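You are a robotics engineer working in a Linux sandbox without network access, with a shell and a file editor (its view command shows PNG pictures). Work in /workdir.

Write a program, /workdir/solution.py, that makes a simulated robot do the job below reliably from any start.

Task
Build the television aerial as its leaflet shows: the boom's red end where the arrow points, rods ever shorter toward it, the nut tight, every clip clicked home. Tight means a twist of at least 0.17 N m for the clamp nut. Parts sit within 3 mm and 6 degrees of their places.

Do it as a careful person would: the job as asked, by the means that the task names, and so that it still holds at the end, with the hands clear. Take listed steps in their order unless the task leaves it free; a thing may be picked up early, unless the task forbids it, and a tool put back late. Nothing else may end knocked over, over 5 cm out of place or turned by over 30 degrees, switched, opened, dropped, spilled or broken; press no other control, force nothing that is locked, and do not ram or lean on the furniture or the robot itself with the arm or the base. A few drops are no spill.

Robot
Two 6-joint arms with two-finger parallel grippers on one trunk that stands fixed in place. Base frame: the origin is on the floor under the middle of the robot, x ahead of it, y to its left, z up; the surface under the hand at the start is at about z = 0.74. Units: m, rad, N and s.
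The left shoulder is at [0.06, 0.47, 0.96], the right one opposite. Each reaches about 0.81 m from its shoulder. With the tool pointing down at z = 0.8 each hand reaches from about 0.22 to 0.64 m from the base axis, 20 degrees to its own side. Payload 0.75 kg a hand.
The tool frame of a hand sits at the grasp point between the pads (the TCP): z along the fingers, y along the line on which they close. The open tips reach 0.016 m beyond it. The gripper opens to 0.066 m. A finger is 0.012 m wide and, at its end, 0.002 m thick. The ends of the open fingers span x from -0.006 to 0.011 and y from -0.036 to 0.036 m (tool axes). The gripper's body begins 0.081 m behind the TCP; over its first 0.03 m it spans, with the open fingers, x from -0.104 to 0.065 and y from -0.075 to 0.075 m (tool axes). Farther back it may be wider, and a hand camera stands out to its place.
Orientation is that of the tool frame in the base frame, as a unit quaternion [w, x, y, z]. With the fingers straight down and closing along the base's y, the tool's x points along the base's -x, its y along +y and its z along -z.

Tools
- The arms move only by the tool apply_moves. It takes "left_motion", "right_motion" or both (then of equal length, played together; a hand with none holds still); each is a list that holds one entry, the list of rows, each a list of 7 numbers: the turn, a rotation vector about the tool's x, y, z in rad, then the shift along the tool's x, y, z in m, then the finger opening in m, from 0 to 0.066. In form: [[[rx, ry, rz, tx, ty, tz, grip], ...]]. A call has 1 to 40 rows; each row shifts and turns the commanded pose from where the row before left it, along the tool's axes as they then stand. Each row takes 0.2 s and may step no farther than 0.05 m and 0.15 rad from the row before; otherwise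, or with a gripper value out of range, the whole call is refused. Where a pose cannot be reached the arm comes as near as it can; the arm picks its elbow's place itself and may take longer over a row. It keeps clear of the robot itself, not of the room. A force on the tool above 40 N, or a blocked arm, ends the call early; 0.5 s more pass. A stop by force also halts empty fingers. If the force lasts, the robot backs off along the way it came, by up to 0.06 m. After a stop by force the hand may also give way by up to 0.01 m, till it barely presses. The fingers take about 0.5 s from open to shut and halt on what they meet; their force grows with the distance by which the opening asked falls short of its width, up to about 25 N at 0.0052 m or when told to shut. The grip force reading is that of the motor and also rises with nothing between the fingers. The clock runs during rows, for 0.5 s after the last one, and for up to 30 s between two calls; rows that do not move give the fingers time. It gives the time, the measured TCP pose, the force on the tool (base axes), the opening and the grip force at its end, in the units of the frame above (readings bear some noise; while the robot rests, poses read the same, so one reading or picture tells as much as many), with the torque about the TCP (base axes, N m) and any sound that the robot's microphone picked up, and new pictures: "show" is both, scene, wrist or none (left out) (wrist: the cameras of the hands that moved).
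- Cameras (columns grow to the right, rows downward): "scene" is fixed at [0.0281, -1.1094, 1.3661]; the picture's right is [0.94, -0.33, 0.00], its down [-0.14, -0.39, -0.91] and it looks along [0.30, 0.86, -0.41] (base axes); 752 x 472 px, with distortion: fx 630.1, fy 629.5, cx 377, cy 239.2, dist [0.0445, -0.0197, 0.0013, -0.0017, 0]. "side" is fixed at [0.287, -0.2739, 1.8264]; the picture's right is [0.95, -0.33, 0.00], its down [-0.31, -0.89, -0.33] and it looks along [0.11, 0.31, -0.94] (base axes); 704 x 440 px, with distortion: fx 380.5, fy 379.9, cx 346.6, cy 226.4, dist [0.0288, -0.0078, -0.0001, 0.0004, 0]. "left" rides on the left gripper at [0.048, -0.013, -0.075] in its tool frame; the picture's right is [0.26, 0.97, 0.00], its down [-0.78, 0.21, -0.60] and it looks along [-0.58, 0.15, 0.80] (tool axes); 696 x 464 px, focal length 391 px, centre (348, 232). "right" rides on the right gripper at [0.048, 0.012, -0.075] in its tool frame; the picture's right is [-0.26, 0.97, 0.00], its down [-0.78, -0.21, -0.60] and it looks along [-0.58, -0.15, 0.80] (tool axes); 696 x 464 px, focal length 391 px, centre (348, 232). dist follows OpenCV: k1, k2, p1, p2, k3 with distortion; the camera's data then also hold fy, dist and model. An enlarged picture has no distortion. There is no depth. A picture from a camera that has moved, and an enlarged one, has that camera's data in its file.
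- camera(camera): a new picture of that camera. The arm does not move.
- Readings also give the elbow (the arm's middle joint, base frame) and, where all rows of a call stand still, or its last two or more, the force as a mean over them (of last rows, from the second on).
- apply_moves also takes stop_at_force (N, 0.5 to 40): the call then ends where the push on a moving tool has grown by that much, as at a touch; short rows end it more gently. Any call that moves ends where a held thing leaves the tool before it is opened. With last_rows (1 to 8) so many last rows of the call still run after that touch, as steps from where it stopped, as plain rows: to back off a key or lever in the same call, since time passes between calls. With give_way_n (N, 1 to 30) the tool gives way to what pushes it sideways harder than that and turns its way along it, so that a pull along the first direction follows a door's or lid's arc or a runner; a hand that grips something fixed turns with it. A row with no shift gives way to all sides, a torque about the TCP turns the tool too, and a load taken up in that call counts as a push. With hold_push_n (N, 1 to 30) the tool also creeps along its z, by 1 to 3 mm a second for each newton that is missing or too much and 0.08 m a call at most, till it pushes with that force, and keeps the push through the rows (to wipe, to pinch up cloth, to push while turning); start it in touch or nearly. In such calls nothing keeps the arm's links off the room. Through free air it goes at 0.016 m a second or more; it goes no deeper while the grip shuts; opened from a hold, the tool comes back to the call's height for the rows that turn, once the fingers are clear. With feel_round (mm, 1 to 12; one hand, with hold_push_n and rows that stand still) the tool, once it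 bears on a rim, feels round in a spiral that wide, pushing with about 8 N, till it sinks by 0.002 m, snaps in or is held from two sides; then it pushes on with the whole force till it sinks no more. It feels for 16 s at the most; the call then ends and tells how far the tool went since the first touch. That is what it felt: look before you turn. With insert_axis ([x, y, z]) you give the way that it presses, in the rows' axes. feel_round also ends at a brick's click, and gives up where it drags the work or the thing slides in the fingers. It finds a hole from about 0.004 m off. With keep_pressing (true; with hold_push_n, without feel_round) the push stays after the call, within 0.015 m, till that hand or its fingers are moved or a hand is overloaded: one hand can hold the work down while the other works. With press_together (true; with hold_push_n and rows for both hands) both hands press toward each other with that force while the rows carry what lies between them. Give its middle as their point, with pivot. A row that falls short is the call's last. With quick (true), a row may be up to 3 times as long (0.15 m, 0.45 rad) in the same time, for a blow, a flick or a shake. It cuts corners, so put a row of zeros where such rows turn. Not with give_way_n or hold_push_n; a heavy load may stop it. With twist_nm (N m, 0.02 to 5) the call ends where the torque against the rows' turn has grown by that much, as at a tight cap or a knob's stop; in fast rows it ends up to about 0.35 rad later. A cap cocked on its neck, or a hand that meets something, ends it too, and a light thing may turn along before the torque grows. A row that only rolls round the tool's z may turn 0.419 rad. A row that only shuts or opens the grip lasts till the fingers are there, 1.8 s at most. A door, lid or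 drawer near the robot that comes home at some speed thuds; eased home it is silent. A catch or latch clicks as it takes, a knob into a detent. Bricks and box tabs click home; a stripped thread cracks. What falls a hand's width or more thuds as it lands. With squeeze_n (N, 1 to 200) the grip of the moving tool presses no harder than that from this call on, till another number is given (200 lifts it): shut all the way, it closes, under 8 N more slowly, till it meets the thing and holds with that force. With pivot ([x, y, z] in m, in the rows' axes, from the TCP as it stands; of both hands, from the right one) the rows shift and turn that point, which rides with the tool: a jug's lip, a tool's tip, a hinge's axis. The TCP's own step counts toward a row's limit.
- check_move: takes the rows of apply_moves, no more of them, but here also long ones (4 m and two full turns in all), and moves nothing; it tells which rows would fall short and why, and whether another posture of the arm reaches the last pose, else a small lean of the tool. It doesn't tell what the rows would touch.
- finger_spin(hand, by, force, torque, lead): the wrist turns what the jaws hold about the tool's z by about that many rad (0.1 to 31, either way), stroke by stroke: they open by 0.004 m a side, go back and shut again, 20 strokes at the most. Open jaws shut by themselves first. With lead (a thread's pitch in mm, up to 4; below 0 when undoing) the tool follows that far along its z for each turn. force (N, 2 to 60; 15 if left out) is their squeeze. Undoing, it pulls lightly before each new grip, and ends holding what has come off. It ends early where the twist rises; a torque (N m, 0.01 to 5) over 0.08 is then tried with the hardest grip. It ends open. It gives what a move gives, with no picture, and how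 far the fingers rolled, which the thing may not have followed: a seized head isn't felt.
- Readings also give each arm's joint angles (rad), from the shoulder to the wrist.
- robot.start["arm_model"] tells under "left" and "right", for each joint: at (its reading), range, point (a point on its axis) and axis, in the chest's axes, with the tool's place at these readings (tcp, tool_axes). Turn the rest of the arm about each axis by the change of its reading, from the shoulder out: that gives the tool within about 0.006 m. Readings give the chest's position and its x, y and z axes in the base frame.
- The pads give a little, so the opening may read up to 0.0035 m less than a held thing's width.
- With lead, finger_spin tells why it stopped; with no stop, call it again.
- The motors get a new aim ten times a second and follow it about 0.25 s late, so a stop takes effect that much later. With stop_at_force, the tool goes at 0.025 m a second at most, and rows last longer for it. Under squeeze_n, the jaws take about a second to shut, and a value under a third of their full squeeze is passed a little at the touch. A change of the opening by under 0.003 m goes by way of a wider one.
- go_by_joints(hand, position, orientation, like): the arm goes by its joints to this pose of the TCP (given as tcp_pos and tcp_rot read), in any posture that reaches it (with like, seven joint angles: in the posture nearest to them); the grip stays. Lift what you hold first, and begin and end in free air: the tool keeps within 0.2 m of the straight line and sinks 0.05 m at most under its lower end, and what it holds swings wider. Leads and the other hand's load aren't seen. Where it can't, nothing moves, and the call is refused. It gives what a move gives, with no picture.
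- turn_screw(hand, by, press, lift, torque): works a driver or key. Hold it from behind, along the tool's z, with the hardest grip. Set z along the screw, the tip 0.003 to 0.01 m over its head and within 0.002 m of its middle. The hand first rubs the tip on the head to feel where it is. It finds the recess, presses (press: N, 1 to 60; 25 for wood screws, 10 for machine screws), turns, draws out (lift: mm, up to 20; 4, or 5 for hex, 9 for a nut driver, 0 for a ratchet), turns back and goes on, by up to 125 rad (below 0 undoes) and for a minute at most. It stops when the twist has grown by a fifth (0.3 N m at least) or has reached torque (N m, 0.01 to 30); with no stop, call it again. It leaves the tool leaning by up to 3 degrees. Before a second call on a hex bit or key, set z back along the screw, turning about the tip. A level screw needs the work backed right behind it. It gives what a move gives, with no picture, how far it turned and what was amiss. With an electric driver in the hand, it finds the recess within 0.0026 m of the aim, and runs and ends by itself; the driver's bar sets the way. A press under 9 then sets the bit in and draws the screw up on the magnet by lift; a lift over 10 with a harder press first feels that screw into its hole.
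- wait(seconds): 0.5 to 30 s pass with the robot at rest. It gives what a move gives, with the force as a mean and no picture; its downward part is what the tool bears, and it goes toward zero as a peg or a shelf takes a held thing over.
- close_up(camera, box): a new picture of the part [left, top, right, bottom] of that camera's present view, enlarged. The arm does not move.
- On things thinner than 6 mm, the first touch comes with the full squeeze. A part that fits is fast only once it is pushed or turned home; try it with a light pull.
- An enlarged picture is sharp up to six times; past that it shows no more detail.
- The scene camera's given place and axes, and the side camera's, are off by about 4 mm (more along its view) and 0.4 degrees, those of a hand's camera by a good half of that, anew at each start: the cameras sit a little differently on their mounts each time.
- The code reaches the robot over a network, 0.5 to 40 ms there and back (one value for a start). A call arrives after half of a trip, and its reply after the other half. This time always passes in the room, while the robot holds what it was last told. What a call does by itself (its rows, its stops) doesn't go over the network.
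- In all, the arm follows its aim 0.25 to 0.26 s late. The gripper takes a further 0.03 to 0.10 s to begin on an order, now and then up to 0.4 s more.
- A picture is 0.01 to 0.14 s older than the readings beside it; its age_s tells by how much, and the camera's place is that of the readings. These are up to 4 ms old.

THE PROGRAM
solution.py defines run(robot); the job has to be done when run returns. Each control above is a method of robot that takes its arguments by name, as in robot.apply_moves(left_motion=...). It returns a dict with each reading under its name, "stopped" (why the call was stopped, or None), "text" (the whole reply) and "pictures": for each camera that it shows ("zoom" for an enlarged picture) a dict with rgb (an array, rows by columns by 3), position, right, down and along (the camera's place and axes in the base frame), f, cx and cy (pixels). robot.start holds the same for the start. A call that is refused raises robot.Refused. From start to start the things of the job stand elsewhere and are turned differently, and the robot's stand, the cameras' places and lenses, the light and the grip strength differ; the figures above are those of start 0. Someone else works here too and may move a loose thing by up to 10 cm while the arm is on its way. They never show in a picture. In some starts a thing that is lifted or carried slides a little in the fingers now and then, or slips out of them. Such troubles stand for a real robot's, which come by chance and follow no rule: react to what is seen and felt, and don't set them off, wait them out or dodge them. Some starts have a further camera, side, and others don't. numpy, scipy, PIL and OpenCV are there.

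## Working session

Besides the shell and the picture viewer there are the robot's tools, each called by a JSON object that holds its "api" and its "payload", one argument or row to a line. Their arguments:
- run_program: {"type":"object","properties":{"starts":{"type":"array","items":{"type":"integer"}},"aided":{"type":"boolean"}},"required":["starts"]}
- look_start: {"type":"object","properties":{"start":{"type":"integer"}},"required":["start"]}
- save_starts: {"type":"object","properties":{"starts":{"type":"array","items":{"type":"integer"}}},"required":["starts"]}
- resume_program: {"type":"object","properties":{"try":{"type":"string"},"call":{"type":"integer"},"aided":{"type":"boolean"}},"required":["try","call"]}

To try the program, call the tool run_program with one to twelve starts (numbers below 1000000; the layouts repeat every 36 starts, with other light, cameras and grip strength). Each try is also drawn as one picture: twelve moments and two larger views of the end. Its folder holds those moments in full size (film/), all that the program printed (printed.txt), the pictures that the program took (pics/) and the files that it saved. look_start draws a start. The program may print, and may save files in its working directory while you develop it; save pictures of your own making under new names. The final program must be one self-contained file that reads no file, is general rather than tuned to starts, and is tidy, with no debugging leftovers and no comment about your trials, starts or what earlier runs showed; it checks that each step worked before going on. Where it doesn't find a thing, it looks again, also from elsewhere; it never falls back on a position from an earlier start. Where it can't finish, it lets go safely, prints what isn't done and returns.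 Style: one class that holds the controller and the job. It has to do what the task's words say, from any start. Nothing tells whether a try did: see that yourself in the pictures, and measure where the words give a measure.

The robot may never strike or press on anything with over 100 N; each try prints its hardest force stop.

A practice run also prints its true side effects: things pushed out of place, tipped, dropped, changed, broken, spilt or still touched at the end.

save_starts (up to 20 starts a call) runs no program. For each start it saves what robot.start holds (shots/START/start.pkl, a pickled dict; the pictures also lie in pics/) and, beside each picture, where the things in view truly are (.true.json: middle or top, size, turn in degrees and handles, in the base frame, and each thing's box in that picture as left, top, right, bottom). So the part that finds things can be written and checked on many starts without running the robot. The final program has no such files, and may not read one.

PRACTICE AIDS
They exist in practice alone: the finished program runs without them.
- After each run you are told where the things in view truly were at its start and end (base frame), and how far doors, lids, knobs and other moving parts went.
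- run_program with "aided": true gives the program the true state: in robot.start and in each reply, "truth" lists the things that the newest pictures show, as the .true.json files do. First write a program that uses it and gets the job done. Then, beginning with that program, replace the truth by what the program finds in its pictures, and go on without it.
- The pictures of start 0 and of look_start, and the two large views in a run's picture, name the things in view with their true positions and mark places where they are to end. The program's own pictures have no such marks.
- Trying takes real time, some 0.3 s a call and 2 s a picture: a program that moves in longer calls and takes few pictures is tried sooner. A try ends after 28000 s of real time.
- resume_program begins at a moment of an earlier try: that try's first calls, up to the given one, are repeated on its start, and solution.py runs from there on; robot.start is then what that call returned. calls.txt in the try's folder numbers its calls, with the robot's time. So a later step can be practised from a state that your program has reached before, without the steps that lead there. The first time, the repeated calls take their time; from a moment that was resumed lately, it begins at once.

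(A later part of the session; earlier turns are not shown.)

```bash
cd /workdir && cat src/40_motion.py src/50_survey.py
```

```text
    # ------------------------------------------------------------ kinematics

    def read(self, reply):
        """Takes in the readings of a reply."""
        self.reply = reply
        self.heard += " ".join(line for line in reply["text"].split("\n") if line.startswith("heard"))
        for hand, arm in self.arms.items():
            joints = np.delete(reply[hand + "_joint angles"], 2) * JOINT_SIGNS[hand]
            miss = reply[hand + "_tcp_pos"] - arm.shoulder - chain(joints)[0][:3, 3]
            moves = jacobian(joints)[:3]
            arm.joints = joints + moves.T @ np.linalg.solve(moves @ moves.T + 0.2 * np.eye(3), miss)
            arm.width = reply[hand + "_width"]
            arm.tool = self.tool_pose(arm, arm.joints)
            if arm.held:
                self.put(arm.held, arm.tool @ arm.hold)

    @staticmethod
    def joint_error(joints, calibration):
        return calibration[:6] + np.r_[0, calibration[12:], 0] * gravity_load(joints)

    def tool_pose(self, arm, joints, calibration=None):
        """Where the tool truly is at these joint readings."""
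        calibration = arm.calibration if calibration is None else calibration
        return shifted(chain(joints + self.joint_error(joints, calibration))[0], arm.shoulder)

    @staticmethod
    def camera_mount(arm, calibration=None):
        return nudged(np.eye(4), (arm.calibration if calibration is None else calibration)[6:12]) @ arm.mount

    @staticmethod
    def within_reach(arm, tool):
        """The pose, drawn level toward the shoulder as far as the arm needs."""
        wrist = tool[:3, 3] - tool[:3, 2] * WRIST - arm.shoulder
        excess = max(np.hypot(*wrist[:2]) - np.sqrt(REACH ** 2 - wrist[2] ** 2), 0)
        return shifted(tool, -excess * unit(wrist * [1, 1, 0]))

    def joints_for(self, arm, tool):
        """The joint readings at which the tool truly has this pose, or comes nearest to it."""
        joints = solve_joints(self.within_reach(arm, tool)[:3, 3] - arm.shoulder, tool[:3, :3])
        joints -= self.joint_error(joints - arm.calibration[:6], arm.calibration)
        return np.clip(wrap(joints), JOINT_LOW, JOINT_HIGH)

    # ---------------------------------------------------------------- motion

    def trace(self, arm, goals, pace=0.042):
        """Joint angles, one set a row, along straight lines through the goal poses."""
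        path = [arm.joints]
        for goal in goals:
            first, last = path[-1], self.joints_for(arm, goal)
            origin, end = self.tool_pose(arm, first), self.tool_pose(arm, last)
            shift = end[:3, 3] - origin[:3, 3]
            between = [chain(first + share * (last - first))[0] for share in np.linspace(0, 1, 5)]
            angle = sum(np.linalg.norm(difference(a, b)[3:]) for a, b in zip(between, between[1:]))
            count = int(np.ceil(max(np.linalg.norm(shift) / pace, angle / min(0.135, 5 * pace), 1)))
            shares = list(np.arange(1, count + 1) / count)
            if goal is goals[-1] and max(np.linalg.norm(shift), angle / 5) / count > 0.012:
                shares.insert(-1, 1 - 0.2 / count)
            for share in shares:
                blend = first + share * (last - first)
                joints = self.joints_for(arm, frame(origin[:3, 3] + share * shift, self.tool_pose(arm, blend)[:3, :3]))
                joints[5] = np.clip(blend[5] + wrap(joints[5] - blend[5]), JOINT_LOW[5], JOINT_HIGH[5])
                path.append(joints)
        return path[1:]

    @staticmethod
    def rows_for(arm, path, rest):
        """Rows that lead each motor's aim by its dead band; the last goal, its lead, and each joint's last stroke.

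        To rest, the aims end in the middle of the dead band, where the joints do not creep."""
        joints, slack = arm.joints, arm.slack
        pose, strokes, aims, rows = chain(joints + slack)[0], np.zeros(6), [], []
        for goal in path:
            change = np.where(np.abs(goal - joints) > 0.0004, goal - joints, 0)
            strokes = np.where(change * strokes < 0, 0, strokes) + change
            slack = np.where(change == 0, slack, np.where(change < 0, *dead_band(goal)))
            if not aims and np.abs(slack - arm.slack).max() > 0.008:
                aims.append(joints + slack)
            joints = joints + change
            aims.append(joints + slack)
        if rest:
            slack = dead_band(joints).mean(0)
            aims += [aims[-1], aims[-1], joints + slack]
        for aim in aims:
            step = inverse(pose) @ chain(aim)[0]
            rotation, shift = turn_vector(step), step[:3, 3]
            count = int(max(np.linalg.norm(shift) / 0.0495, np.linalg.norm(rotation) / 0.149)) + 1
            for index in range(count):
                local = turn(rotation * index / count).T @ shift / count
                rows.append([*map(float, rotation / count), *map(float, local), float(arm.opening)])
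            pose = pose @ step
        return rows, joints, slack, strokes

    def follow(self, paths, touching=False, rest=False, show="none", **options):
        """Plays a joint path for each hand given; says whether that ran to its end."""
        plans = {hand: self.rows_for(self.arms[hand], path, rest) for hand, path in paths.items()}
        length = max(len(plan[0]) for plan in plans.values())
        for first in range(0, length, 40):
            motions = {}
            for hand, (rows, *_) in plans.items():
                still = [[0.0] * 6 + [float(self.arms[hand].opening)]] * (length - len(rows))
                motions[hand + "_motion"] = [(rows + still)[first:first + 40]]
            self.read(self.robot.apply_moves(**motions, show=show if first + 40 >= length else "none", **options))
            if self.reply["stopped"]:
                break
        for hand, (_, goal, lead, strokes) in plans.items():
            arm = self.arms[hand]
            band, short = dead_band(arm.joints), goal - arm.joints
            arm.slack, arm.parked = lead + short, False
            if self.reply["stopped"] or "hold_push_n" in options:
                arm.slack = band.mean(0)
            elif not touching:
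                has_moved = (strokes != 0) & (np.abs(strokes) - short * np.sign(strokes) > 0.001)
                arm.slack = np.where(has_moved, lead + np.clip(0.7 * short, -0.005, 0.005),
                                     np.clip(arm.slack, band[0] - 0.005, band[1] + 0.005))
        return not self.reply["stopped"]

    def move(self, arm, *goals, opening=None, pace=0.042, **options):
        if opening is not None:
            arm.opening = min(opening, OPEN)
        return self.follow({arm.hand: self.trace(arm, goals, pace)}, **options)

    def set_opening(self, arm, opening, rows=1, **options):
        arm.opening = min(opening, OPEN)
        return self.follow({arm.hand: [arm.joints] * rows}, touching=True, **options)

    def relax(self, arm):
        """Stops pressing on whatever the tool touches."""
        self.follow({arm.hand: [arm.joints]}, touching=True, rest=True)

    def settle(self, arm, goal, tolerance=0.0012, tries=3):
        """Goes gently to a pose close by, again where the arm's scatter leaves it too far off."""
        for _ in range(tries):
            self.move(arm, goal, pace=0.008, rest=True)
            self.say('   settle', difference(goal, arm.tool) * 1e3)  #DEV
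            if np.abs(difference(goal, arm.tool)[:3]).max() < tolerance:
                return

    # -------------------------------------------------- pictures, calibration

    def view_of(self, arm, picture):
        """A picture, with what is needed to project into it."""
        view = Record(arm=arm, joints=arm.joints, width=arm.width, rgb=picture["rgb"], f=picture["f"],
                      centre=np.array([picture["cx"], picture["cy"]]) - 0.5,
                      size=np.array(picture["rgb"].shape[1::-1]), cache={})
        self.locate(view)
        return view

    def locate(self, view):
        view.tool = self.tool_pose(view.arm, view.joints)
        view.camera = view.tool @ self.camera_mount(view.arm)
        view.blockers = self.fingers(view.tool, view.width)

    def photograph(self, arm):
        return self.view_of(arm, self.robot.camera(camera=arm.hand)["pictures"][arm.hand])

    @staticmethod
    def project(view, points):
        local = (points - view.camera[:3, 3]) @ view.camera[:3, :3]
        return local[..., :2] / np.maximum(local[..., 2:], 0.005) * view.f + view.centre

    @staticmethod
    def cast(view, pixels, height):
        """Where the rays through these pixels are at a height."""
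        pixels = (np.asarray(pixels, float) - view.centre) / view.f
        rays = np.concatenate([pixels, np.ones_like(pixels[..., :1])], -1) @ view.camera[:3, :3].T
        return view.camera[:3, 3] + rays * (height - view.camera[2, 3]) / np.minimum(rays[..., 2:], -0.05)

    def viewpoint(self, arm, target, distance, yaw, lean=0.0):
        """The tool pose that has the target in the open part of the picture."""
        axes = turn(Z * yaw) @ turn(-Y * lean) @ DOWN
        return frame(target - axes @ apply(arm.mount, [0, -0.12 * distance, distance]), axes)

    def survey(self):
        """Looks over the bench with both hands, from varied postures."""
        views = []
        for index in range(len(SURVEY)):
            paths = {}
            for arm, (x, y, distance, yaw, lean) in zip(self.arms.values(), (SURVEY[index], SURVEY[index - 4])):
                goal = self.viewpoint(arm, np.array([x, arm.side * y, TABLE]), distance, -arm.side * yaw, lean)
                paths[arm.hand] = self.trace(arm, [goal])
            self.follow(paths, show="wrist")
            views += [self.view_of(arm, self.reply["pictures"][hand]) for hand, arm in self.arms.items()]
        return views

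    def features(self, view):
        """Features of a view, found in it as the bench would look from straight above."""
        scale, half = 0.0008, 400
        middle = self.cast(view, view.centre, TABLE)
        corners = np.float32([[-1, -1], [1, -1], [1, 1], [-1, 1]]) * 50
        on_bench = middle + np.c_[corners * [scale, -scale], np.zeros(4)]
        warp = cv2.getPerspectiveTransform(corners + half, np.float32(self.project(view, on_bench)))
        flat, free = (cv2.warpPerspective(image, warp, (2 * half, 2 * half), flags=cv2.WARP_INVERSE_MAP | 1)
                      for image in (cv2.cvtColor(view.rgb, cv2.COLOR_RGB2GRAY), self.free_mask(view)))
        points, codes = cv2.SIFT_create(1200, contrastThreshold=0.012).detectAndCompute(
            flat, cv2.erode(free, np.ones((15, 15))))
        if len(points) < 2:
            return None
        spots = np.array([point.pt for point in points]) - 0.25
        pixels = (cv2.perspectiveTransform(spots[None], warp)[0] - view.centre) / view.f
        return Record(codes=codes, rays=unit(np.c_[pixels, np.ones(len(pixels))]),
                      places=middle[:2] + (spots - half) * [scale, -scale],
                      angles=np.radians([point.angle for point in points]),
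                      sizes=np.array([point.size for point in points]))

    def match_features(self, views):
        """Pairs of views that show the same feature, with its ray in each."""
        found, pairs = [self.features(view) for view in views], []
        for i, a in enumerate(found):
            for j, b in enumerate(found[:i]):
                if a is None or b is None:
                    continue
                good = [(m.queryIdx, m.trainIdx) for m, n in cv2.BFMatcher().knnMatch(a.codes, b.codes, k=2)
                        if m.distance < 0.72 * n.distance]
                good = [(m, n) for m, n in good if np.linalg.norm(a.places[m] - b.places[n]) < 0.08
                        and abs(wrap(a.angles[m] - b.angles[n])) < 0.35 and a.sizes[m] < 12]
                if len(good) >= 5:
                    pairs += [(i, j, *a.rays[m], *b.rays[n]) for m, n in good[::len(good) // 50 + 1]]
        return np.array(pairs)

    def calibrate_hand(self, arm, views):
        """Finds the camera's colour cast, and its place on the hand from the fingers that it shows."""
        pixels = np.vstack([view.rgb[::6, ::6][self.free_mask(view)[::6, ::6] > 0] for view in views]) + 1.0
        hues = np.log(pixels / pixels.mean(1, keepdims=True))[(pixels.min(1) > 60) & (pixels.max(1) < 235)]
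        cast = np.median(hues, axis=0)
        for spread in (0.1, 0.06, 0.04, 0.03, 0.03):
            cast = np.average(hues, 0, np.exp(-0.5 * ((hues - cast) ** 2).sum(1) / spread ** 2))
        arm.cast = np.exp(cast)
        for view in views:
            self.colours(view)
        blades = shape_of(*[finger_pieces(side, arm.width / MM)[0] for side in (-1, 1)])
        in_hand = [Record(**{**vars(view), "camera": arm.mount, "blockers": []}) for view in views]
        found = self.fit(blades, np.eye(4), in_hand, weight_of(0.002, 0.003), reaches=(36, 18, 8, 3), slack=np.zeros(6))
        arm.mount = inverse(found.pose) @ arm.mount
        self.say('hand', arm.hand, arm.cast * 100, difference(found.pose, np.eye(4)) * 1e3, found.score)  #DEV

    def calibrate(self, views):
        """Finds the joint zeros and camera mounts at which the views agree with each other."""
        for arm in self.arms.values():
            self.calibrate_hand(arm, [view for view in views if view.arm is arm])
        pairs = self.match_features(views)
        if len(pairs) < 100:
            raise RuntimeError("the hand cameras show too little to calibrate the arms")
        first, second = pairs[:, 0].astype(int), pairs[:, 1].astype(int)
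        spread = np.tile(CALIBRATION_SPREAD, 2)

        def misses(values):
            each = dict(zip(HANDS, (values * spread).reshape(2, -1)))
            cameras = np.array([self.tool_pose(view.arm, view.joints, each[view.arm.hand])
                                @ self.camera_mount(view.arm, each[view.arm.hand]) for view in views])
            a = np.einsum("nij,nj->ni", cameras[first, :3, :3], pairs[:, 2:5])
            b = np.einsum("nij,nj->ni", cameras[second, :3, :3], pairs[:, 5:8])
            here, there = cameras[first, :3, 3], cameras[second, :3, 3]
            across_a, across_b = np.cross(there - here, a), np.cross(there - here, b)
            skew = (across_a * b).sum(1) / np.sqrt((across_a ** 2 + across_b ** 2).sum(1) + 1e-9)
            gap = (here + a * (TABLE + 0.01 - here[:, 2:]) / a[:, 2:]
                   - there - b * (TABLE + 0.01 - there[:, 2:]) / b[:, 2:])
            return np.r_[skew * views[0].f, gap[:, 0], gap[:, 1]]

        values = np.concatenate([arm.calibration for arm in self.arms.values()]) / spread
        for pixels, metres in ((12, 0.02), (5, 0.01), (2, 0.01), (1, 0.05), (0.6, 0.5)):
            now = misses(values)
            slopes = np.array([misses(values + 0.01 * step) - now for step in np.eye(len(values))]).T / 0.01
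            scale = np.repeat([pixels, metres, metres], len(pairs))
            change = np.zeros(len(values))
            for _ in range(8):
                weighted = slopes.T / (scale ** 2 + (now + slopes @ change) ** 2) * 0.3
                change = -np.linalg.solve(weighted @ slopes + np.eye(len(values)), weighted @ now + values)
            values = values + change
        for arm, calibration in zip(self.arms.values(), (values * spread).reshape(2, -1)):
            arm.calibration = calibration
        for view in views:
            self.locate(view)
        self.say('calibrated', len(pairs), np.median(np.abs(misses(values)[:len(pairs)])))  #DEV
```

```bash
cd /workdir && cat src/55_fit.py src/57_find.py
```

```text
    # -------------------------------------------------- fitting shapes to views

    def outline(self, shape, pose, view, spacing):
        """Points on the edges of a shape that face the camera, so many pixels apart."""
        towards = apply(inverse(pose), view.camera[:3, 3]) - (shape.start + shape.end) / 2
        first, second = (shape.first * towards).sum(1) > 0, (shape.second * towards).sum(1) > 0
        rim = first != second
        shown = np.flatnonzero(rim | (first & second & ~shape.smooth))
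        along, towards, corner = (shape.end - shape.start)[shown], towards[shown], shape.corner[shown]
        across = np.cross(along, towards) / (towards ** 2).sum(1, keepdims=True)
        lengths = np.linalg.norm(across, axis=1) * view.f
        ends = np.cumsum(lengths)
        marks = np.arange(spacing / 2, ends[-1], spacing)
        index = np.searchsorted(ends, marks)
        across = unit(across) * np.where((across * corner).sum(1, keepdims=True) < 0, -1, 1)
        bulge = np.where(rim[shown, None], across, unit(corner)) - corner
        edge, share = shown[index], (ends[index] - marks) / lengths[index]
        points = shape.start[edge] + share[:, None] * along[index] + shape.rounding[edge] * bulge[index]
        world = apply(pose, points)
        pixels = self.project(view, world)
        normals = unit((across[index] @ pose[:3, :3].T @ view.camera[:3, :3])[:, :2])
        inside = np.all((pixels > 4) & (pixels < view.size - 5), axis=1)
        return pick(Record(edge=edge, share=share, points=points, world=world, pixels=pixels, normals=normals,
                           rim=rim[edge], flat=shape.flat[edge], paint=shape.paint[edge]), inside)

    def fingers(self, tool, width):
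        """The shape and pose of both fingers."""
        return [(shape, tool @ frame(Y * side * width / 2)) for side, shape in FINGERS.items()]

    @staticmethod
    def hidden(view, points, bodies):
        """Which points these shapes, at their poses, hide from the camera."""
        eye, result = view.camera[:3, 3], np.zeros(len(points), bool)
        rays = unit(points - eye)
        for shape, pose in bodies:
            close = ~result & (np.linalg.norm(np.cross(rays, apply(pose, shape.centre) - eye), axis=1) < shape.radius)
            if close.any():
                back = inverse(pose)
                result[close] = hides(shape, apply(back, points[close]), apply(back, eye))
        return result

    def free_mask(self, view):
        """The part of a picture that the fingers leave free."""
        if "free" not in view.cache:
            mask = np.full(view.size[::-1], 255, np.uint8)
            for shape, pose in self.fingers(view.tool, view.width):
                for corners in shape.corners:
                    hull = cv2.convexHull(np.int32(self.project(view, apply(pose, corners))))
                    cv2.fillConvexPoly(mask, hull, 0)
            view.cache["free"] = mask
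        return view.cache["free"]

    def colours(self, view):
        """The picture without its colour cast, at a standard exposure."""
        if "colours" not in view.cache:
            image = view.rgb / view.arm.cast
            level = np.percentile(image[::4, ::4].mean(2)[self.free_mask(view)[::4, ::4] > 0], 70)
            view.cache["colours"] = np.float32(image * np.clip(160 / level, 0.7, 1.3))
        return view.cache["colours"]

    def find_edges(self, view, outline, reach):
        """Across each point of an outline: where the picture has edges, and how well each suits."""
        steps = np.arange(-reach - 4, reach + 5)
        along = outline.normals[:, ::-1] * [1.3, -1.3]
        grid = np.float32(outline.pixels[:, None] + outline.normals[:, None] * steps[:, None])
        strips = [cv2.remap(self.colours(view), grid + np.float32(along * side)[:, None], None,
                            cv2.INTER_LINEAR, borderMode=cv2.BORDER_REPLICATE) for side in (-1, 0, 1)]
        profile = sum(strips) / 3
        slope = np.sqrt(((profile[:, 2:] - profile[:, :-2]) ** 2).mean(2))
        skew = np.sqrt(((strips[2] - strips[0])[:, 4:-4] ** 2).mean(2))
        before, middle, after = slope[:, 2:-4], slope[:, 3:-3], slope[:, 4:-2]
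        offsets = steps[4:-4] + (after - before) / np.maximum(2 * (2 * middle - before - after), 1e-3)
        contrast = np.maximum(middle - np.minimum(slope[:, :-6], slope[:, 6:]) - 0.5 * skew, 0) ** 2
        merit = contrast / (contrast + 0.5 * profile[:, 4:-4].mean(2) + 4) * ((middle > before) & (middle >= after))
        like = likeness(profile, outline.paint[:, None])
        inner, outer = like[:, 2:-6], like[:, 6:-2]
        suits = np.where(outline.rim[:, None], inner, np.where(
            outline.flat[:, None], np.maximum(inner, outer), np.minimum(inner, outer)))
        return np.clip(offsets, -reach - 1, reach + 1), merit * suits

    def pixel_slopes(self, view, outline, origin):
        """How far each outline point moves across its edge as the pose is nudged."""
        local = (outline.world - view.camera[:3, 3]) @ view.camera[:3, :3]
        depth = -(outline.normals * local[:, :2]).sum(1) / local[:, 2]
        push = (np.c_[outline.normals, depth] * view.f / local[:, 2:]) @ view.camera[:3, :3].T
        return np.c_[push, np.cross(outline.world - origin, push)]

    def visible_outline(self, shape, pose, view, around, spacing=4):
        outline = self.outline(shape, pose, view, spacing)
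        return pick(outline, ~self.hidden(view, outline.world, [(shape, pose), *around, *view.blockers]))

    def fit(self, shape, pose, views, weight, around=(), reaches=(9, 5, 3), slack=VIEW_SLACK):
        """The pose at which a shape's edges best meet those in the views; the weight is that of the first pose.

        Each view may differ from the common pose by its slack, and show the shape a little swollen by glare."""
        prior, own, slack = pose, np.zeros((len(views), 7)), np.r_[slack, GLARE] ** 2
        for reach in reaches:
            evidence = []
            for index, view in enumerate(views):
                outline = self.visible_outline(shape, nudged(pose, own[index, :6]), view, around, max(reach * 0.6, 3))
                if len(outline.edge) > 2:
                    slopes = np.c_[self.pixel_slopes(view, outline, pose[:3, 3]), outline.rim]
                    offsets, merit = self.find_edges(view, outline, reach)
                    evidence.append((index, outline, slopes, offsets + slopes[:, :6] @ own[index, :6, None], merit))
            step, total = np.zeros(7), weight
            for share in (0.7, 0.55, 0.4, 0.3, 0.25):
                width, total, pull, each = max(share * reach, 0.8), weight, weight @ difference(prior, pose), []
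                for index, outline, slopes, offsets, merit in evidence:
                    votes = merit * np.exp(-0.5 * ((offsets - (slopes @ (step + own[index]))[:, None]) / width) ** 2)
                    weighted = slopes.T * PAINT_TRUST[outline.paint] / (votes.sum(1) + 0.15) / (0.8 + width) ** 2
                    stiffness, force = weighted * votes.sum(1) @ slopes, weighted @ (votes * offsets).sum(1)
                    soften = np.linalg.inv(np.eye(7) + stiffness * slack)
                    each.append((index, soften @ stiffness, soften @ force))
                    total, pull = total + each[-1][1][:6, :6], pull + each[-1][2][:6]
                step[:6] = np.linalg.solve(total, pull)
                for index, stiffness, force in each:
                    own[index] = slack * (force - stiffness @ step)
            pose = nudged(pose, step[:6])
        met, shown = np.zeros((2, len(views)))
        for index, outline, slopes, offsets, merit in evidence:
            best = (merit * np.exp(-0.5 * (offsets - (slopes @ (step + own[index]))[:, None]) ** 2)).max(1)
            worth = np.where(outline.rim | outline.flat, 1, 0.4) * np.sqrt(PAINT_TRUST[outline.paint])
            met[index], shown[index] = best @ worth, worth.sum()
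        return Record(pose=pose, weight=total, seen=[nudged(pose, step[:6]) for step in own], met=met, shown=shown,
                      score=met.sum() / (shown.sum() + 8))

    # ---------------------------------------------------------- finding parts

    def plan_view(self, views, height):
        """The views merged into one picture of the bench from above, sharp at this height, and where it is known."""
        total, count = np.zeros((*BENCH.shape[:2], 3), np.float32), np.zeros(BENCH.shape[:2], np.float32)
        for view in views:
            pixels = np.float32(self.project(view, BENCH + Z * height))
            inside = cv2.erode(self.free_mask(view), np.ones((7, 7)), borderValue=0)
            weight = cv2.remap(cv2.blur(inside, (15, 15)) * (inside > 0), pixels, None, cv2.INTER_LINEAR) / 255
            weight = np.float32(weight / ((BENCH + Z * height - view.camera[:3, 3]) ** 2).sum(2) ** 2)
            total += weight[..., None] * cv2.remap(self.colours(view), pixels, None, cv2.INTER_LINEAR)
            count += weight
        picture = total / np.maximum(count, 1e-3)[..., None]
        return Record(picture=picture, known=count > 1, threaded=self.threaded(picture))

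    @staticmethod
    def threaded(picture):
        """How much each place looks like a block with a bright rod coming out on both sides."""
        thin = cv2.morphologyEx(np.log(picture.mean(2) + 20), cv2.MORPH_TOPHAT, np.ones((5, 5))).clip(0, 0.25) * 4
        best = np.zeros_like(thin)
        for angle in np.linspace(0, np.pi, 24, endpoint=False):
            way, kernel = np.array([np.cos(angle), np.sin(angle)]), np.zeros((51, 51), np.float32)
            cv2.line(kernel, *(np.round(25 + way * length).astype(int) for length in (8, 24)), 1)
            sides = [cv2.filter2D(thin, -1, side / kernel.sum()) for side in (kernel, kernel[::-1, ::-1])]
            best = np.maximum(best, np.minimum(*sides))
        return np.maximum(best - cv2.blur(cv2.dilate(thin, np.ones((2, 2))), (3, 3)), 0)

    @staticmethod
    def spots(mark, plans, allowed):
        """Places where the paint of a landmark stands out, the most striking first."""
        size, best = mark.size / CELL, np.zeros(BENCH.shape[:2], np.float32)
        for plan in plans:
            like = likeness(plan.picture, mark.paint, True) * plan.known
            blurred = cv2.GaussianBlur(np.log(plan.picture + 20), None, size / 3)
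            xx, yy, xy = (cv2.Sobel(blurred, -1, *order) * size ** 2 / 4 for order in ((2, 0), (0, 2), (1, 1)))
            blob = np.sqrt(np.maximum((xx * yy - xy ** 2).sum(2), 0)).clip(0, 0.6)
            inner, outer = (cv2.GaussianBlur(like, None, size * share) for share in (0.3, 0.9))
            threaded = cv2.GaussianBlur(plan.threaded, None, 1.5) * 3 * mark.on_rod
            best = np.maximum(best, np.maximum(inner - outer, 0) + inner * (blob + threaded))
        best *= allowed
        peaks = np.argwhere((best == cv2.dilate(best, np.ones((9, 9)))) & (best > 0.05))
        return BENCH[tuple(peaks[np.argsort(-best[tuple(peaks.T)])].T)]

    def edge_maps(self, view, paint):
        """For each of eight directions, how near each pixel is to an edge of this paint that faces that way."""
        if "edges" not in view.cache:
            image = cv2.GaussianBlur(self.colours(view), None, 0.7)
            across, down = (cv2.Sobel(image, -1, *order) / 4 for order in ((1, 0), (0, 1)))
            a, b, c = ((first * second).mean(2) for first, second in ((across, across), (down, down), (across, down)))
            strength = np.hypot(a - b, 2 * c)
            merit = strength / (strength + image.mean(2) + 20)
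            angle = np.arctan2(2 * c, a - b)
            view.cache["edges"] = [np.uint8(255 * merit * np.maximum(np.cos(angle - step * np.pi / 4), 0) ** 2)
                                   for step in range(8)]
        if paint not in view.cache:
            like = cv2.dilate(likeness(self.colours(view), paint), np.ones((3, 3)))
            maps = [cv2.blur(cv2.dilate(np.uint8(edges * like), np.ones((3, 3))), (3, 3)) for edges in view.cache["edges"]]
            view.cache[paint] = np.where(self.free_mask(view), maps, BLANK).astype(np.uint8)
        return view.cache[paint]

    def scan(self, shape, poses, shifts, views):
        """How well the silhouette of a shape meets edges, at each of these poses with each of these shifts."""
        along = shape.end - shape.start
        lengths = np.linalg.norm(along, axis=1) * np.sqrt(PAINT_TRUST[shape.paint])
        edges = np.flatnonzero(lengths > 0.0012)
        middles, scores = (shape.start + shape.end)[edges] / 2, np.zeros((len(poses), len(shifts)))
        axes, places = poses[:, :3, :3], poses[:, :3, 3]
        for view in views:
            eyes = np.einsum("nji,nj->ni", axes, view.camera[:3, 3] - places)
            first, second = (eyes @ normals[edges].T > (normals[edges] * middles).sum(1)
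                             for normals in (shape.first, shape.second))
            which, edge = np.nonzero((first != second) | (first & shape.flat[edges]))
            points = np.einsum("nij,nj->ni", axes[which], middles[edge]) + places[which]
            pixels = self.project(view, points)
            run = self.project(view, points + np.einsum("nij,nj->ni", axes[which], along[edges[edge]]) * 0.1) - pixels
            weights = np.linalg.norm(run, axis=1) * 10 * np.sqrt(PAINT_TRUST[shape.paint[edges[edge]]])
            direction = np.round(np.arctan2(run[:, 0], -run[:, 1]) * 8 / np.pi).astype(int) % 8
            middle = np.median(points, axis=0)
            offsets = np.round(self.project(view, middle + shifts) - self.project(view, middle)).astype(int)
            inside = np.all((pixels + offsets.min(0) > 0) & (pixels + offsets.max(0) < view.size - 1), axis=1)
            width, height = view.size
            index = (direction * height + np.round(pixels[:, 1]).astype(int)) * width + np.round(pixels[:, 0]).astype(int)
            for paint in np.unique(shape.paint):
                chosen = np.flatnonzero(inside & (shape.paint[edges[edge]] == paint))
                values = self.edge_maps(view, paint).ravel()[index[chosen, None] + offsets @ [1, width]]
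                totals = csr_matrix((weights[chosen], (which[chosen], np.arange(len(chosen)))), (len(poses), len(chosen)))
                scores += totals @ (values - np.float32(BLANK))
        return scores / 255

    def best_views(self, views, point, count=4):
        """The views that show a point most clearly."""
        def worth(view):
            around = self.project(view, point + 0.015 * np.array([X, Y, -X, -Y, 0 * Z]))
            free = cv2.remap(self.free_mask(view), np.float32(around)[None], None, cv2.INTER_NEAREST).mean() / 255
            return free ** 2 / np.linalg.norm(point - view.camera[:3, 3]) * (free > 0.5)

        return [view for view in sorted(views, key=worth, reverse=True)[:count] if worth(view)]

    def guesses(self, part, shape, spot, views, floors):
        """The likeliest poses of a part with its landmark near a spot, with their scores."""
        step = min(0.005 / np.linalg.norm(shape.skin[:, :2] - part.landmark.point[:2], axis=1).max(), 0.2)
        poses = []
        for up in (Z, *part.sides):
            resting = turn(np.cross(up, Z) * np.pi / 2)
            lift = -(shape.skin @ resting[2]).min()
            span = 2 * np.pi / len(part.turns) if up[2] else 2 * np.pi
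            for angle in np.linspace(0, span, int(span / step) + 1, endpoint=False):
                axes = turn(Z * angle) @ resting
                poses.append(frame((spot - axes @ part.landmark.point) * [1, 1, 0] + Z * (self.table + lift), axes))
        reach = np.arange(-part.landmark.reach, part.landmark.reach + 0.001, 0.0025)
        shifts = np.array([(x, y, z) for x in reach for y in reach for z in floors])
        scores = self.scan(shape, np.array(poses), shifts, self.best_views(views, spot + Z * (self.table + 0.015), 3))
        found = []
        for index in np.argsort(-scores.max(1)):
            if all(np.linalg.norm(difference(poses[index], pose)[3:]) > 0.3 for _, pose in found):
                found.append((scores[index].max(), shifted(poses[index], shifts[scores[index].argmax()])))
                if len(found) == 4:
                    break
        return found

    def refine(self, part, shape, pose, views):
        """Fits a guess, lying level or aslant, and says how much of the pictures that explains."""
        around, results = self.bodies(*self.family(part)), []
        views = views if shape.radius > 0.1 else self.best_views(views, apply(pose, shape.centre), 5)
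        for lean, handicap in ((0.004, 1.1), (0.15, 1.0)):
            weight = weight_of(0.004, [lean, lean, 0.15])
            found = self.fit(shape, pose, views, weight, around, (6, 4, 3) if lean < 0.1 else (8, 6, 4, 3))
            found.merit = handicap * (found.met.sum() - 0.25 * found.shown.sum())
            results.append(found)
        return max(results, key=lambda found: found.merit)

    def plan_views(self, views, floors):
        return [self.plan_view(views, self.table + height) for height in (floors[0] + 0.011, floors[-1] + 0.007)]

    def find(self, part, views, plans, floors, near, within):
        """Looks for a part within a distance of a place, and notes its pose if it is there."""
        shape, allowed = self.whole_shape(part), np.linalg.norm((BENCH - near)[..., :2], axis=2) < within
        for other, pose in self.bodies(*self.family(part)):
            cells = np.round((apply(pose, other.skin)[:, :2] - BENCH[0, 0, :2]) / CELL).astype(int)
            allowed[tuple(np.clip(cells, 0, np.subtract(allowed.shape, 1)).T)] = False
        spots = self.spots(part.landmark, plans, cv2.erode(np.uint8(allowed), np.ones((3, 3))))
        guesses = [guess for spot in spots[:part.landmark.tries] for guess in self.guesses(part, shape, spot, views, floors)]
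        guesses.sort(key=lambda guess: -guess[0])
        results = [self.refine(part, shape, pose, views) for _, pose in guesses[:8]]
        best = max(results, key=lambda found: found.merit, default=None)
        self.found = (spots, guesses, results)  #DEV
        if best and best.score > 0.3:
            self.note('find', part, best, np.zeros(1))  #DEV
            self.put(part, best.pose)
```

```bash
cd /workdir && cat src/60_plan.py src/70_handle.py; cat exp/devbase.py; cat exp/e8.py
```

```text
    # ------------------------------------------------- what is where, and room

    def put(self, part, pose):
        """Notes where a part is, and with it all that is fitted to it."""
        part.pose = pose
        for other in self.parts.values():
            if other.base == part.name and other.fitting is not None:
                self.put(other, pose @ other.fitting)

    def family(self, part):
        """A part and all that is fitted to it."""
        return [part] + [member for other in self.parts.values()
                         if other.base == part.name and other.fitting is not None for member in self.family(other)]

    def whole_shape(self, part):
        family = self.family(part)
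        if len(family) == 1:
            return part.shape
        return shape_of(*[moved(piece, inverse(part.pose) @ member.pose) for member in family for piece in member.pieces])

    def bodies(self, *without):
        """The shape and pose of each thing that has been found, but for these."""
        names = [part.name for part in without]
        return [(part.shape, part.pose) for part in (*self.parts.values(), *self.fixtures.values())
                if part.pose is not None and part.name not in names]

    def seats(self, part):
        """The poses at which a part is home."""
        return [self.parts[part.base].pose @ part.seat @ frame(axes=turn(Z * angle)) for angle in part.turns]

    def hand_gap(self, tool, opening, bodies):
        """The least distance of the hand from these bodies and from the bench."""
        hand = [*self.fingers(tool, opening), (PALM, tool)]
        gaps = [apply(pose, shape.skin)[:, 2].min() - self.table for shape, pose in hand]
        for shape, pose in hand:
            gaps += [gap_between((shape, pose), body) for body in bodies if np.linalg.norm(
                apply(pose, shape.centre) - apply(body[1], body[0].centre)) < shape.radius + body[0].radius]
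        return min(gaps)

    def way_in(self, tool, opening, bodies):
        """The least distance of the hand from these bodies, as it comes in to a pose."""
        gap = np.inf
        for back, width in ((0, opening), (0.012, opening), (0.03, opening), (HOVER, OPEN)):
            gap = min(gap, self.hand_gap(tool @ frame(-Z * back), width, bodies))
            if gap < 0:
                break
        return gap

    @staticmethod
    def strain(arm, tools):
        """How awkward each tool pose is for the arm; infinite where it cannot get there."""
        positions, axes = tools[:, :3, 3] - arm.shoulder, tools[:, :3, :3]
        joints = wrap(solve_joints(positions, axes) - arm.calibration[:6])
        room = np.minimum(joints - JOINT_LOW, JOINT_HIGH - joints).min(1)
        spare = REACH - np.linalg.norm(positions - axes[:, :, 2] * WRIST + 0.03 * Z, axis=1)
        lean = np.pi - tilt(axes)
        possible = (spare > 0.008) & (room > 0.04) & (lean < 1.1)
        cost = (lean / 0.45) ** 2 + 2 * np.exp(-np.abs(spare) / 0.02) + 3 * np.exp(-np.abs(room) / 0.07)
        return np.where(possible, cost, np.inf)

    def options(self, part, goals, seating):
        """Ways to take a part to one of the goal poses, the easiest first: cost, arm, grip and goal."""
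        found = []
        for arm in self.arms.values():
            tools = part.pose @ part.grips.tool
            costs = self.strain(arm, tools) + part.grips.cost + np.where(part.grips.seats | (not seating), 0, np.inf)
            for hand, tool in part.spoiled:
                costs += 1.5 * (hand == arm.hand) * (np.abs(part.grips.tool - tool).max((1, 2)) < 0.3)
            usable = np.flatnonzero(np.isfinite(costs))
            for goal in goals if len(usable) else ():
                totals = costs[usable] + (1 + seating) * self.strain(arm, goal @ part.grips.tool[usable])
                found += [(total, arm, index, goal) for total, index in zip(totals, usable) if np.isfinite(total)]
        return sorted(found, key=lambda option: option[0])

    def plan(self, part, goals, seating=False):
        """The best way to take a part to one of the goal poses with the hand clear at both ends, if any."""
        others, best, picks = self.bodies(*self.family(part)), None, {}
        for cost, arm, index, goal in self.options(part, goals, seating)[:400]:
            if best and cost > best.cost:
                break
            grip = pick(part.grips, index)
            if index not in picks:
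                tool = part.pose @ grip.tool
                fouls = min(self.hand_gap(tool, grip.width + 0.004, [(part.shape, part.pose)]),
                            self.hand_gap(tool, grip.width - 0.002, others)) < 0
                picks[index] = (-1, 0) if fouls else max(
                    (min(self.way_in(tool, grip.width + spare, others), 0.006) + spare / 8, grip.width + spare)
                    for spare in (0.018, 0.008))
            gap, opening = picks[index]
            gap = min(gap - 0.001, self.way_in(goal @ grip.tool, grip.width + 0.006, others)) if gap > 0.001 else -1
            cost += 3 * np.exp(-gap / 0.002) if gap > 0 else np.inf
            if cost < (best.cost if best else np.inf):
                best = Record(cost=cost, arm=arm, grip=grip, opening=opening, goal=goal)
        return best

    # -------------------------------------------------------------- handling

    def travel(self, arm, goal, opening=None, via=(), pace=0.042, **options):
        """Goes up over everything, across, and down to the goal."""
        for other in self.arms.values():
            if other is not arm and not other.parked:
                self.park(other)
        self.cross(arm, goal, opening, via, pace, **options)

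    def cross(self, arm, goal, opening=None, via=(), pace=0.042, **options):
        carried = self.family(arm.held) if arm.held else []
        top = max([self.table + 0.09] + [apply(pose, shape.skin)[:, 2].max() for shape, pose in self.bodies(*carried)])
        under = max([0.02] + [arm.tool[2, 3] - apply(part.pose, part.shape.skin)[:, 2].min() for part in carried])
        goals = [shifted(pose, Z * max(top + under + 0.035 - pose[2, 3], 0)) for pose in (arm.tool, *via, goal)]
        if not self.move(arm, *goals, goal, opening=opening, pace=pace, **options):
            raise RuntimeError(f"the {arm.hand} arm was stopped on its way")

    def park(self, arm):
        self.cross(arm, frame([0.3, arm.side * 0.5, 1.02], DOWN))
        arm.parked = True

    def latest_view(self, arm):
        picture = self.reply["pictures"].get(arm.hand)
        return self.view_of(arm, picture) if picture else self.photograph(arm)

    def track(self, part, views, spread=0.003):
        """Measures a part anew, with all that is fitted to it, as it lies in the last of the views."""
        reach = int(np.clip(2 * spread * views[-1].f / np.linalg.norm(views[-1].camera[:3, 3] - part.pose[:3, 3]), 6, 24))
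        lean = lean_of(part.pose)
        level = np.linalg.norm(lean) < 0.06
        weight = weight_of([spread, spread, 0.002], [0.004, 0.004, 0.06] if level else [0.03, 0.03, 0.06])
        found = self.fit(self.whole_shape(part), nudged(part.pose, np.r_[0, 0, 0, lean * level]), views, weight,
                         self.bodies(*self.family(part)), (reach, (reach + 3) // 2, 4, 3))
        self.note('track', part, found, difference(found.seen[-1], part.pose))  #DEV
        if found.met[-1] < 0.2 * (found.shown[-1] + 8):
            raise RuntimeError(f"the {part.name} is not where it was")
        self.put(part, found.seen[-1])

    def measure_hold(self, arm, view):
        """Measures how the held part sits in the fingers."""
        part, pad = arm.held, view.tool @ frame(arm.grip.pad)
        weight = weight_at(weight_of([0.0015, 0.0004, 0.0015], [0.01, 0.06, 0.01]), pad, part.pose)
        found = self.fit(part.shape, part.pose, [view], weight, around=self.bodies(part),
                         reaches=(12, 7, 4, 3), slack=VIEW_SLACK / 10)
        before = arm.hold  #DEV
        arm.hold = inverse(view.tool) @ found.pose
        self.note('hold', part, found, difference(arm.hold, before))  #DEV
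        self.put(part, found.pose)

    def grasp(self, part, plan):
        """Looks at a part from close by and grips it."""
        arm, grip = plan.arm, plan.grip
        self.travel(arm, part.pose @ grip.tool @ frame(-Z * HOVER), OPEN, show="wrist")
        views = [self.latest_view(arm)]
        self.track(part, views, 0.005)
        self.move(arm, part.pose @ grip.tool @ frame(-Z * 0.025), opening=plan.opening, pace=0.02, show="wrist")
        views.append(self.latest_view(arm))
        self.track(part, views, 0.002)
        self.settle(arm, part.pose @ grip.tool)
        self.set_opening(arm, 0, 2)
        self.say('gripped', part.name, arm.width * 1e3, grip.width * 1e3, self.reply[arm.hand + '_finger_force'])  #DEV
        if not -0.004 < arm.width - grip.width < 0.003:
            raise RuntimeError(f"the fingers did not close on the {part.name}")
        off = difference(inverse(arm.tool) @ part.pose @ grip.tool @ frame(grip.pad), frame(grip.pad))
        self.say('   off', off * 1e3)  #DEV
        arm.hold = nudged(frame(grip.pad), off * [1, 0, 1, 0, 1, 0]) @ inverse(grip.tool @ frame(grip.pad))
        arm.held, arm.grip = part, grip

    def take(self, part, plan):
        arm = plan.arm
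        self.grasp(part, plan)
        self.move(arm, shifted(arm.tool, 0.04 * Z), pace=0.015, show="wrist")
        self.measure_hold(arm, self.latest_view(arm))

    def release(self, arm, spare=0.008):
        """Opens the fingers a little and draws them back."""
        self.relax(arm)
        arm.held = None
        self.set_opening(arm, arm.width + spare)
        self.move(arm, arm.tool @ frame(-Z * 0.03), pace=0.015)

    def set_down(self, arm, goal):
        """Carries the held part to a pose on the bench and lets go of it there."""
        self.travel(arm, shifted(goal @ inverse(arm.hold), 0.025 * Z), pace=0.03)
        self.move(arm, shifted(goal @ inverse(arm.hold), -0.001 * Z), pace=0.006, touching=True)
        self.leave(arm, 0.012)

    def leave(self, arm, spare):
        """Lets go of the held part and looks where it has come to rest."""
        part = arm.held
        self.release(arm, spare)
        self.move(arm, arm.tool @ frame(-Z * 0.04), opening=OPEN, show="wrist")
        self.track(part, [self.latest_view(arm)], 0.005)

    def slide(self, part, plan):
        """Draws a heavy part over the bench, bearing some of its weight."""
        arm = plan.arm
        self.grasp(part, plan)
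        goal = plan.goal @ inverse(arm.hold)
        self.move(arm, shifted(arm.tool, 0.008 * Z), shifted(goal, 0.008 * Z), pace=0.008)
        self.say('slid', difference(goal, arm.tool) * 1e3)  #DEV
        self.move(arm, nudged(goal, difference(goal, arm.tool) * [1, 1, 0, 0, 0, 1]), pace=0.004)
        self.say('slid', difference(goal, arm.tool) * 1e3)  #DEV
        self.leave(arm, 0.012)

    def sight(self, arm, fitting, views):
        """Looks how far the held part is from its seat, in the seat's axes."""
        part, view = arm.held, self.photograph(arm)
        self.track(self.parts["foot" if part.base == "foot" else "boom"], [*views[-1:], view], 0.002 if views else 0.004)
        self.measure_hold(arm, view)
        views.append(view)
        miss = difference(inverse(self.parts[part.base].pose @ fitting) @ part.pose, np.eye(4))
        self.say('sight', part.name, miss * 1e3)  #DEV
        return miss

    def over_seat(self, arm, fitting, height):
        """The tool pose that has the held part at a height over its seat."""
        return self.parts[arm.held.base].pose @ fitting @ frame(Z * height) @ inverse(arm.hold)

    def steer(self, arm, fitting, height, views):
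        """Brings the held part to hang at a height over its seat, by sight."""
        for _ in range(4):
            self.move(arm, self.over_seat(arm, fitting, height), pace=0.008)
            miss = self.sight(arm, fitting, views)
            if np.hypot(*miss[:2]) < 0.0016 and miss[2] - height < 0.003 and np.linalg.norm(miss[3:]) < 0.03:
                return

    def bear(self, arm, goal, force, rows=3):
        """Aims at a pose, and beyond it by what each joint gives under a downward push on the held part."""
        joints = self.joints_for(arm, goal)
        moves = jacobian(joints)
        push = -Z * force
        give = (push @ moves[:3] + np.cross(goal[:3, :3] @ arm.hold[:3, 3], push) @ moves[3:]) / STIFFNESS
        path = [arm.joints + (joints + give - arm.joints) * (row + 1) / rows for row in range(rows)]
        self.follow({arm.hand: path}, touching=True)

    def offer(self, part, plan):
        """Takes a part and holds it over its seat."""
        arm, views = plan.arm, []
        fitting = inverse(self.parts[part.base].pose) @ plan.goal
        self.take(part, plan)
        self.travel(arm, shifted(plan.goal, Z * (part.entry + 0.025)) @ inverse(arm.hold))
        self.sight(arm, fitting, views)
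        return fitting, views

    def enter(self, arm, fitting, views, depth):
        """Lowers the held part into the mouth of its seat, lifting it again where it lands on the rim."""
        part = arm.held
        for _ in range(6):
            self.steer(arm, fitting, part.entry + 0.004, views)
            self.move(arm, self.over_seat(arm, fitting, depth), pace=0.0025, touching=True)
            miss = self.sight(arm, fitting, views)
            if miss[2] < depth + 0.002 and np.hypot(*miss[:2]) < 0.002:
                return
        raise RuntimeError(f"the {part.name} does not go in")
import pickle, time, os, traceback
np.set_printoptions(precision=1, suppress=True, linewidth=220)
class Dev(AerialBuilder):
    def __init__(self, robot, state=None):
        self.logf = open('log.txt', 'w'); self.nview = 0; self.t0 = time.time(); self.truth = {}; self.nfit = 0
        for d in ('views', 'fits', 'states'): os.makedirs(d, exist_ok=True)
        if state is None: return super().__init__(robot)
        self.robot = robot; self.heard = ''; self.parts = make_parts(); self.fixtures = make_fixtures()
        S = pickle.load(open(state, 'rb'))
        for n, d in S.pop('parts').items(): vars(self.parts[n]).update(d)
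        vars(self).update(S)
        for a in self.arms.values(): a.held = self.parts[a.held] if a.held else None
        self.read(robot.start)
    def save(self, tag=''):
        S = {k: v for k, v in vars(self).items() if k not in ('robot', 'logf', 'nview', 't0', 'truth', 'nfit', 'parts', 'arms', 'reply', 'lastfit', 'sounds', 'views')}
        S['arms'] = {h: Record(**{**vars(a), 'held': a.held.name if a.held else None}) for h, a in self.arms.items()}
        S['parts'] = {n: {k: v for k, v in vars(p).items() if k not in ('pieces', 'shape', 'landmark', 'paint', 'grips', 'seat', 'entry', 'turns', 'sides', 'clicks')} for n, p in self.parts.items()}
        pickle.dump(S, open('states/%d.pkl' % self.robot._n, 'wb')); pickle.dump(S, open('state.pkl', 'wb')); self.say('SAVED', tag)
    def say(self, *a):
        print('[%s c%d]' % (self.reply.get('time_s'), self.robot._n), *[('%.3g' % x if isinstance(x, float) else x) for x in a], file=self.logf, flush=True)
    def fit(self, shape, pose, views, weight, around=(), reaches=(9, 5, 3), slack=VIEW_SLACK):
        self.lastfit = (pose, [getattr(v, 'n', -1) for v in views], weight, reaches, slack)
        return super().fit(shape, pose, views, weight, around, reaches, slack)
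    def note(self, what, part, found, step):
        pickle.dump((what, part.name, {n: (p.pose, p.fitting) for n, p in self.parts.items()}, self.lastfit, found), open('fits/%d.pkl' % self.nfit, 'wb'))
        self.say(' f%d' % self.nfit, what, part.name, 'v', self.lastfit[1], 'met', found.met.round(), 'of', found.shown.round(), 'step', step * 1e3); self.nfit += 1
    def read(self, reply):
        super().read(reply)
        with open('readings.txt', 'a') as f:
            for h, a in self.arms.items():
                if not a.parked: print('c%d' % self.robot._n, reply['time_s'], h[0], a.tool[:3, 3] * 1e3, 'F', np.array(reply[h + '_ft_force']), 'T', np.array(reply[h + '_wrist_torque']) * 100, 'q', np.degrees(a.joints), 'w %.1f %.0f' % (a.width * 1e3, reply[h + '_finger_force']), file=f)
        for t in reply.get('truth', []): self.truth[t['name']] = t
        extra = [l for l in reply['text'].split('\n') if not l.startswith(('left_', 'right_', 'time_s', 'chest')) and 'joints allow' not in l]
        if extra or reply['stopped']: self.say('   ROBOT', [l for l in extra if not l.startswith('stops so far')] or reply['stopped'])
    def view_of(self, arm, picture):
        v = super().view_of(arm, picture); v.n = self.nview; self.nview += 1
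        cv2.imwrite('views/%03d.png' % v.n, v.rgb[..., ::-1], [cv2.IMWRITE_PNG_COMPRESSION, 1])
        pickle.dump(dict(hand=arm.hand, joints=v.joints, width=v.width, f=v.f, centre=v.centre, call=self.robot._n), open('views/%03d.pkl' % v.n, 'wb'))
        return v
def at(x, y, z, d): return frame([x, y, z], turn(Z * np.radians(d)))

def gauge(B, k, a, fitting, tag):
    v = B.photograph(a); B.track(B.parts['foot' if k.base == 'foot' else 'boom'], [v]); B.measure_hold(a, v)
    B.say(tag, k.name, difference(inverse(B.parts[k.base].pose @ fitting) @ k.pose, np.eye(4)) * 1e3, B.reply[a.hand + '_ft_force'])
def let_go(B, k, a, fitting):
    B.release(a); k.fitting = fitting; B.put(B.parts[k.base], B.parts[k.base].pose)
    B.move(a, a.tool @ frame(-Z * .04), opening=OPEN, show='wrist'); v = B.latest_view(a); B.track(B.parts['foot'], [v])
    f = B.fit(k.shape, k.pose, [v], weight_of(.002, .03), B.bodies(k)); B.note('check', k, f, difference(f.pose, k.pose)); B.save(k.name)
def orbit(B, a, target, dist=.17, ways=((0, .45), (0, -.5), (1.4, .4), (1.4, -.4), (-1.4, .4), (-1.4, -.4)), zoom=0):
    V = []; base = np.arctan2(*(target - a.shoulder)[1::-1])
    for yaw, lean in ways:
        g = B.viewpoint(a, target, dist, base + yaw, lean - .6)
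        if not np.isfinite(B.strain(a, g[None])[0]) or B.hand_gap(g, OPEN, B.bodies()) < .01: continue
        B.travel(a, g, OPEN, show='wrist'); V.append(B.latest_view(a))
    return V
def remeasure(B, V, names, anchor='foot'):
    P = B.parts; f = B.fit(P[anchor].shape, P[anchor].pose, V, weight_of(.003, .02), B.bodies(P[anchor])); B.note('anchor', P[anchor], f, np.zeros(1)); B.put(P[anchor], f.pose)
    for v, seen in zip(V, f.seen): v.camera = f.pose @ inverse(seen) @ v.camera
    for n in names:
        k = P[n]; g = B.fit(k.shape, k.pose, V, weight_of(.003, .05), B.bodies(k), (14, 9, 5, 3, 3), VIEW_SLACK / 5); B.note('re', k, g, difference(inverse(k.pose) @ g.pose, np.eye(4)))
def run(robot):
    B=Dev(robot,'/workdir/runs/029_start0/states/25.pkl'); P=B.parts; a=B.arms['right']; fit=B.fitting; vs=[]
    try:
        for n in ('dipole','balun','cover'):
            k=P[n]
            if n!='dipole':
                p=B.plan(k,B.seats(k),True); B.say('plan',n,p.cost,p.arm.hand,(p.goal@p.grip.tool)[:3,2]); a=p.arm
                fit,vs=B.offer(k,p); B.fitting=fit
            else: B.sight(a,fit,vs)
            B.steer(a,fit,k.entry+.006,vs); B.save(n+' above'); B.heard=''
            for i in range(4):
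                g=B.over_seat(a,fit,0); B.move(a,shifted(g,.0035*Z),pace=.002,touching=True); m=B.sight(a,fit,vs)
                if m[2]<k.entry-.0015: break
                B.steer(a,fit,k.entry+.006,vs)
            for h,F in ((0,0),(0,2),(0,4),(0,6),(0,8),(0,11)):
                B.bear(a,shifted(g,h*Z),F); B.say('bear',h,F); B.sight(a,fit,vs)
                if B.heard: break
            else: return B.save()
            let_go(B,k,a,fit)
    except Exception: B.say(traceback.format_exc()); B.save()
```

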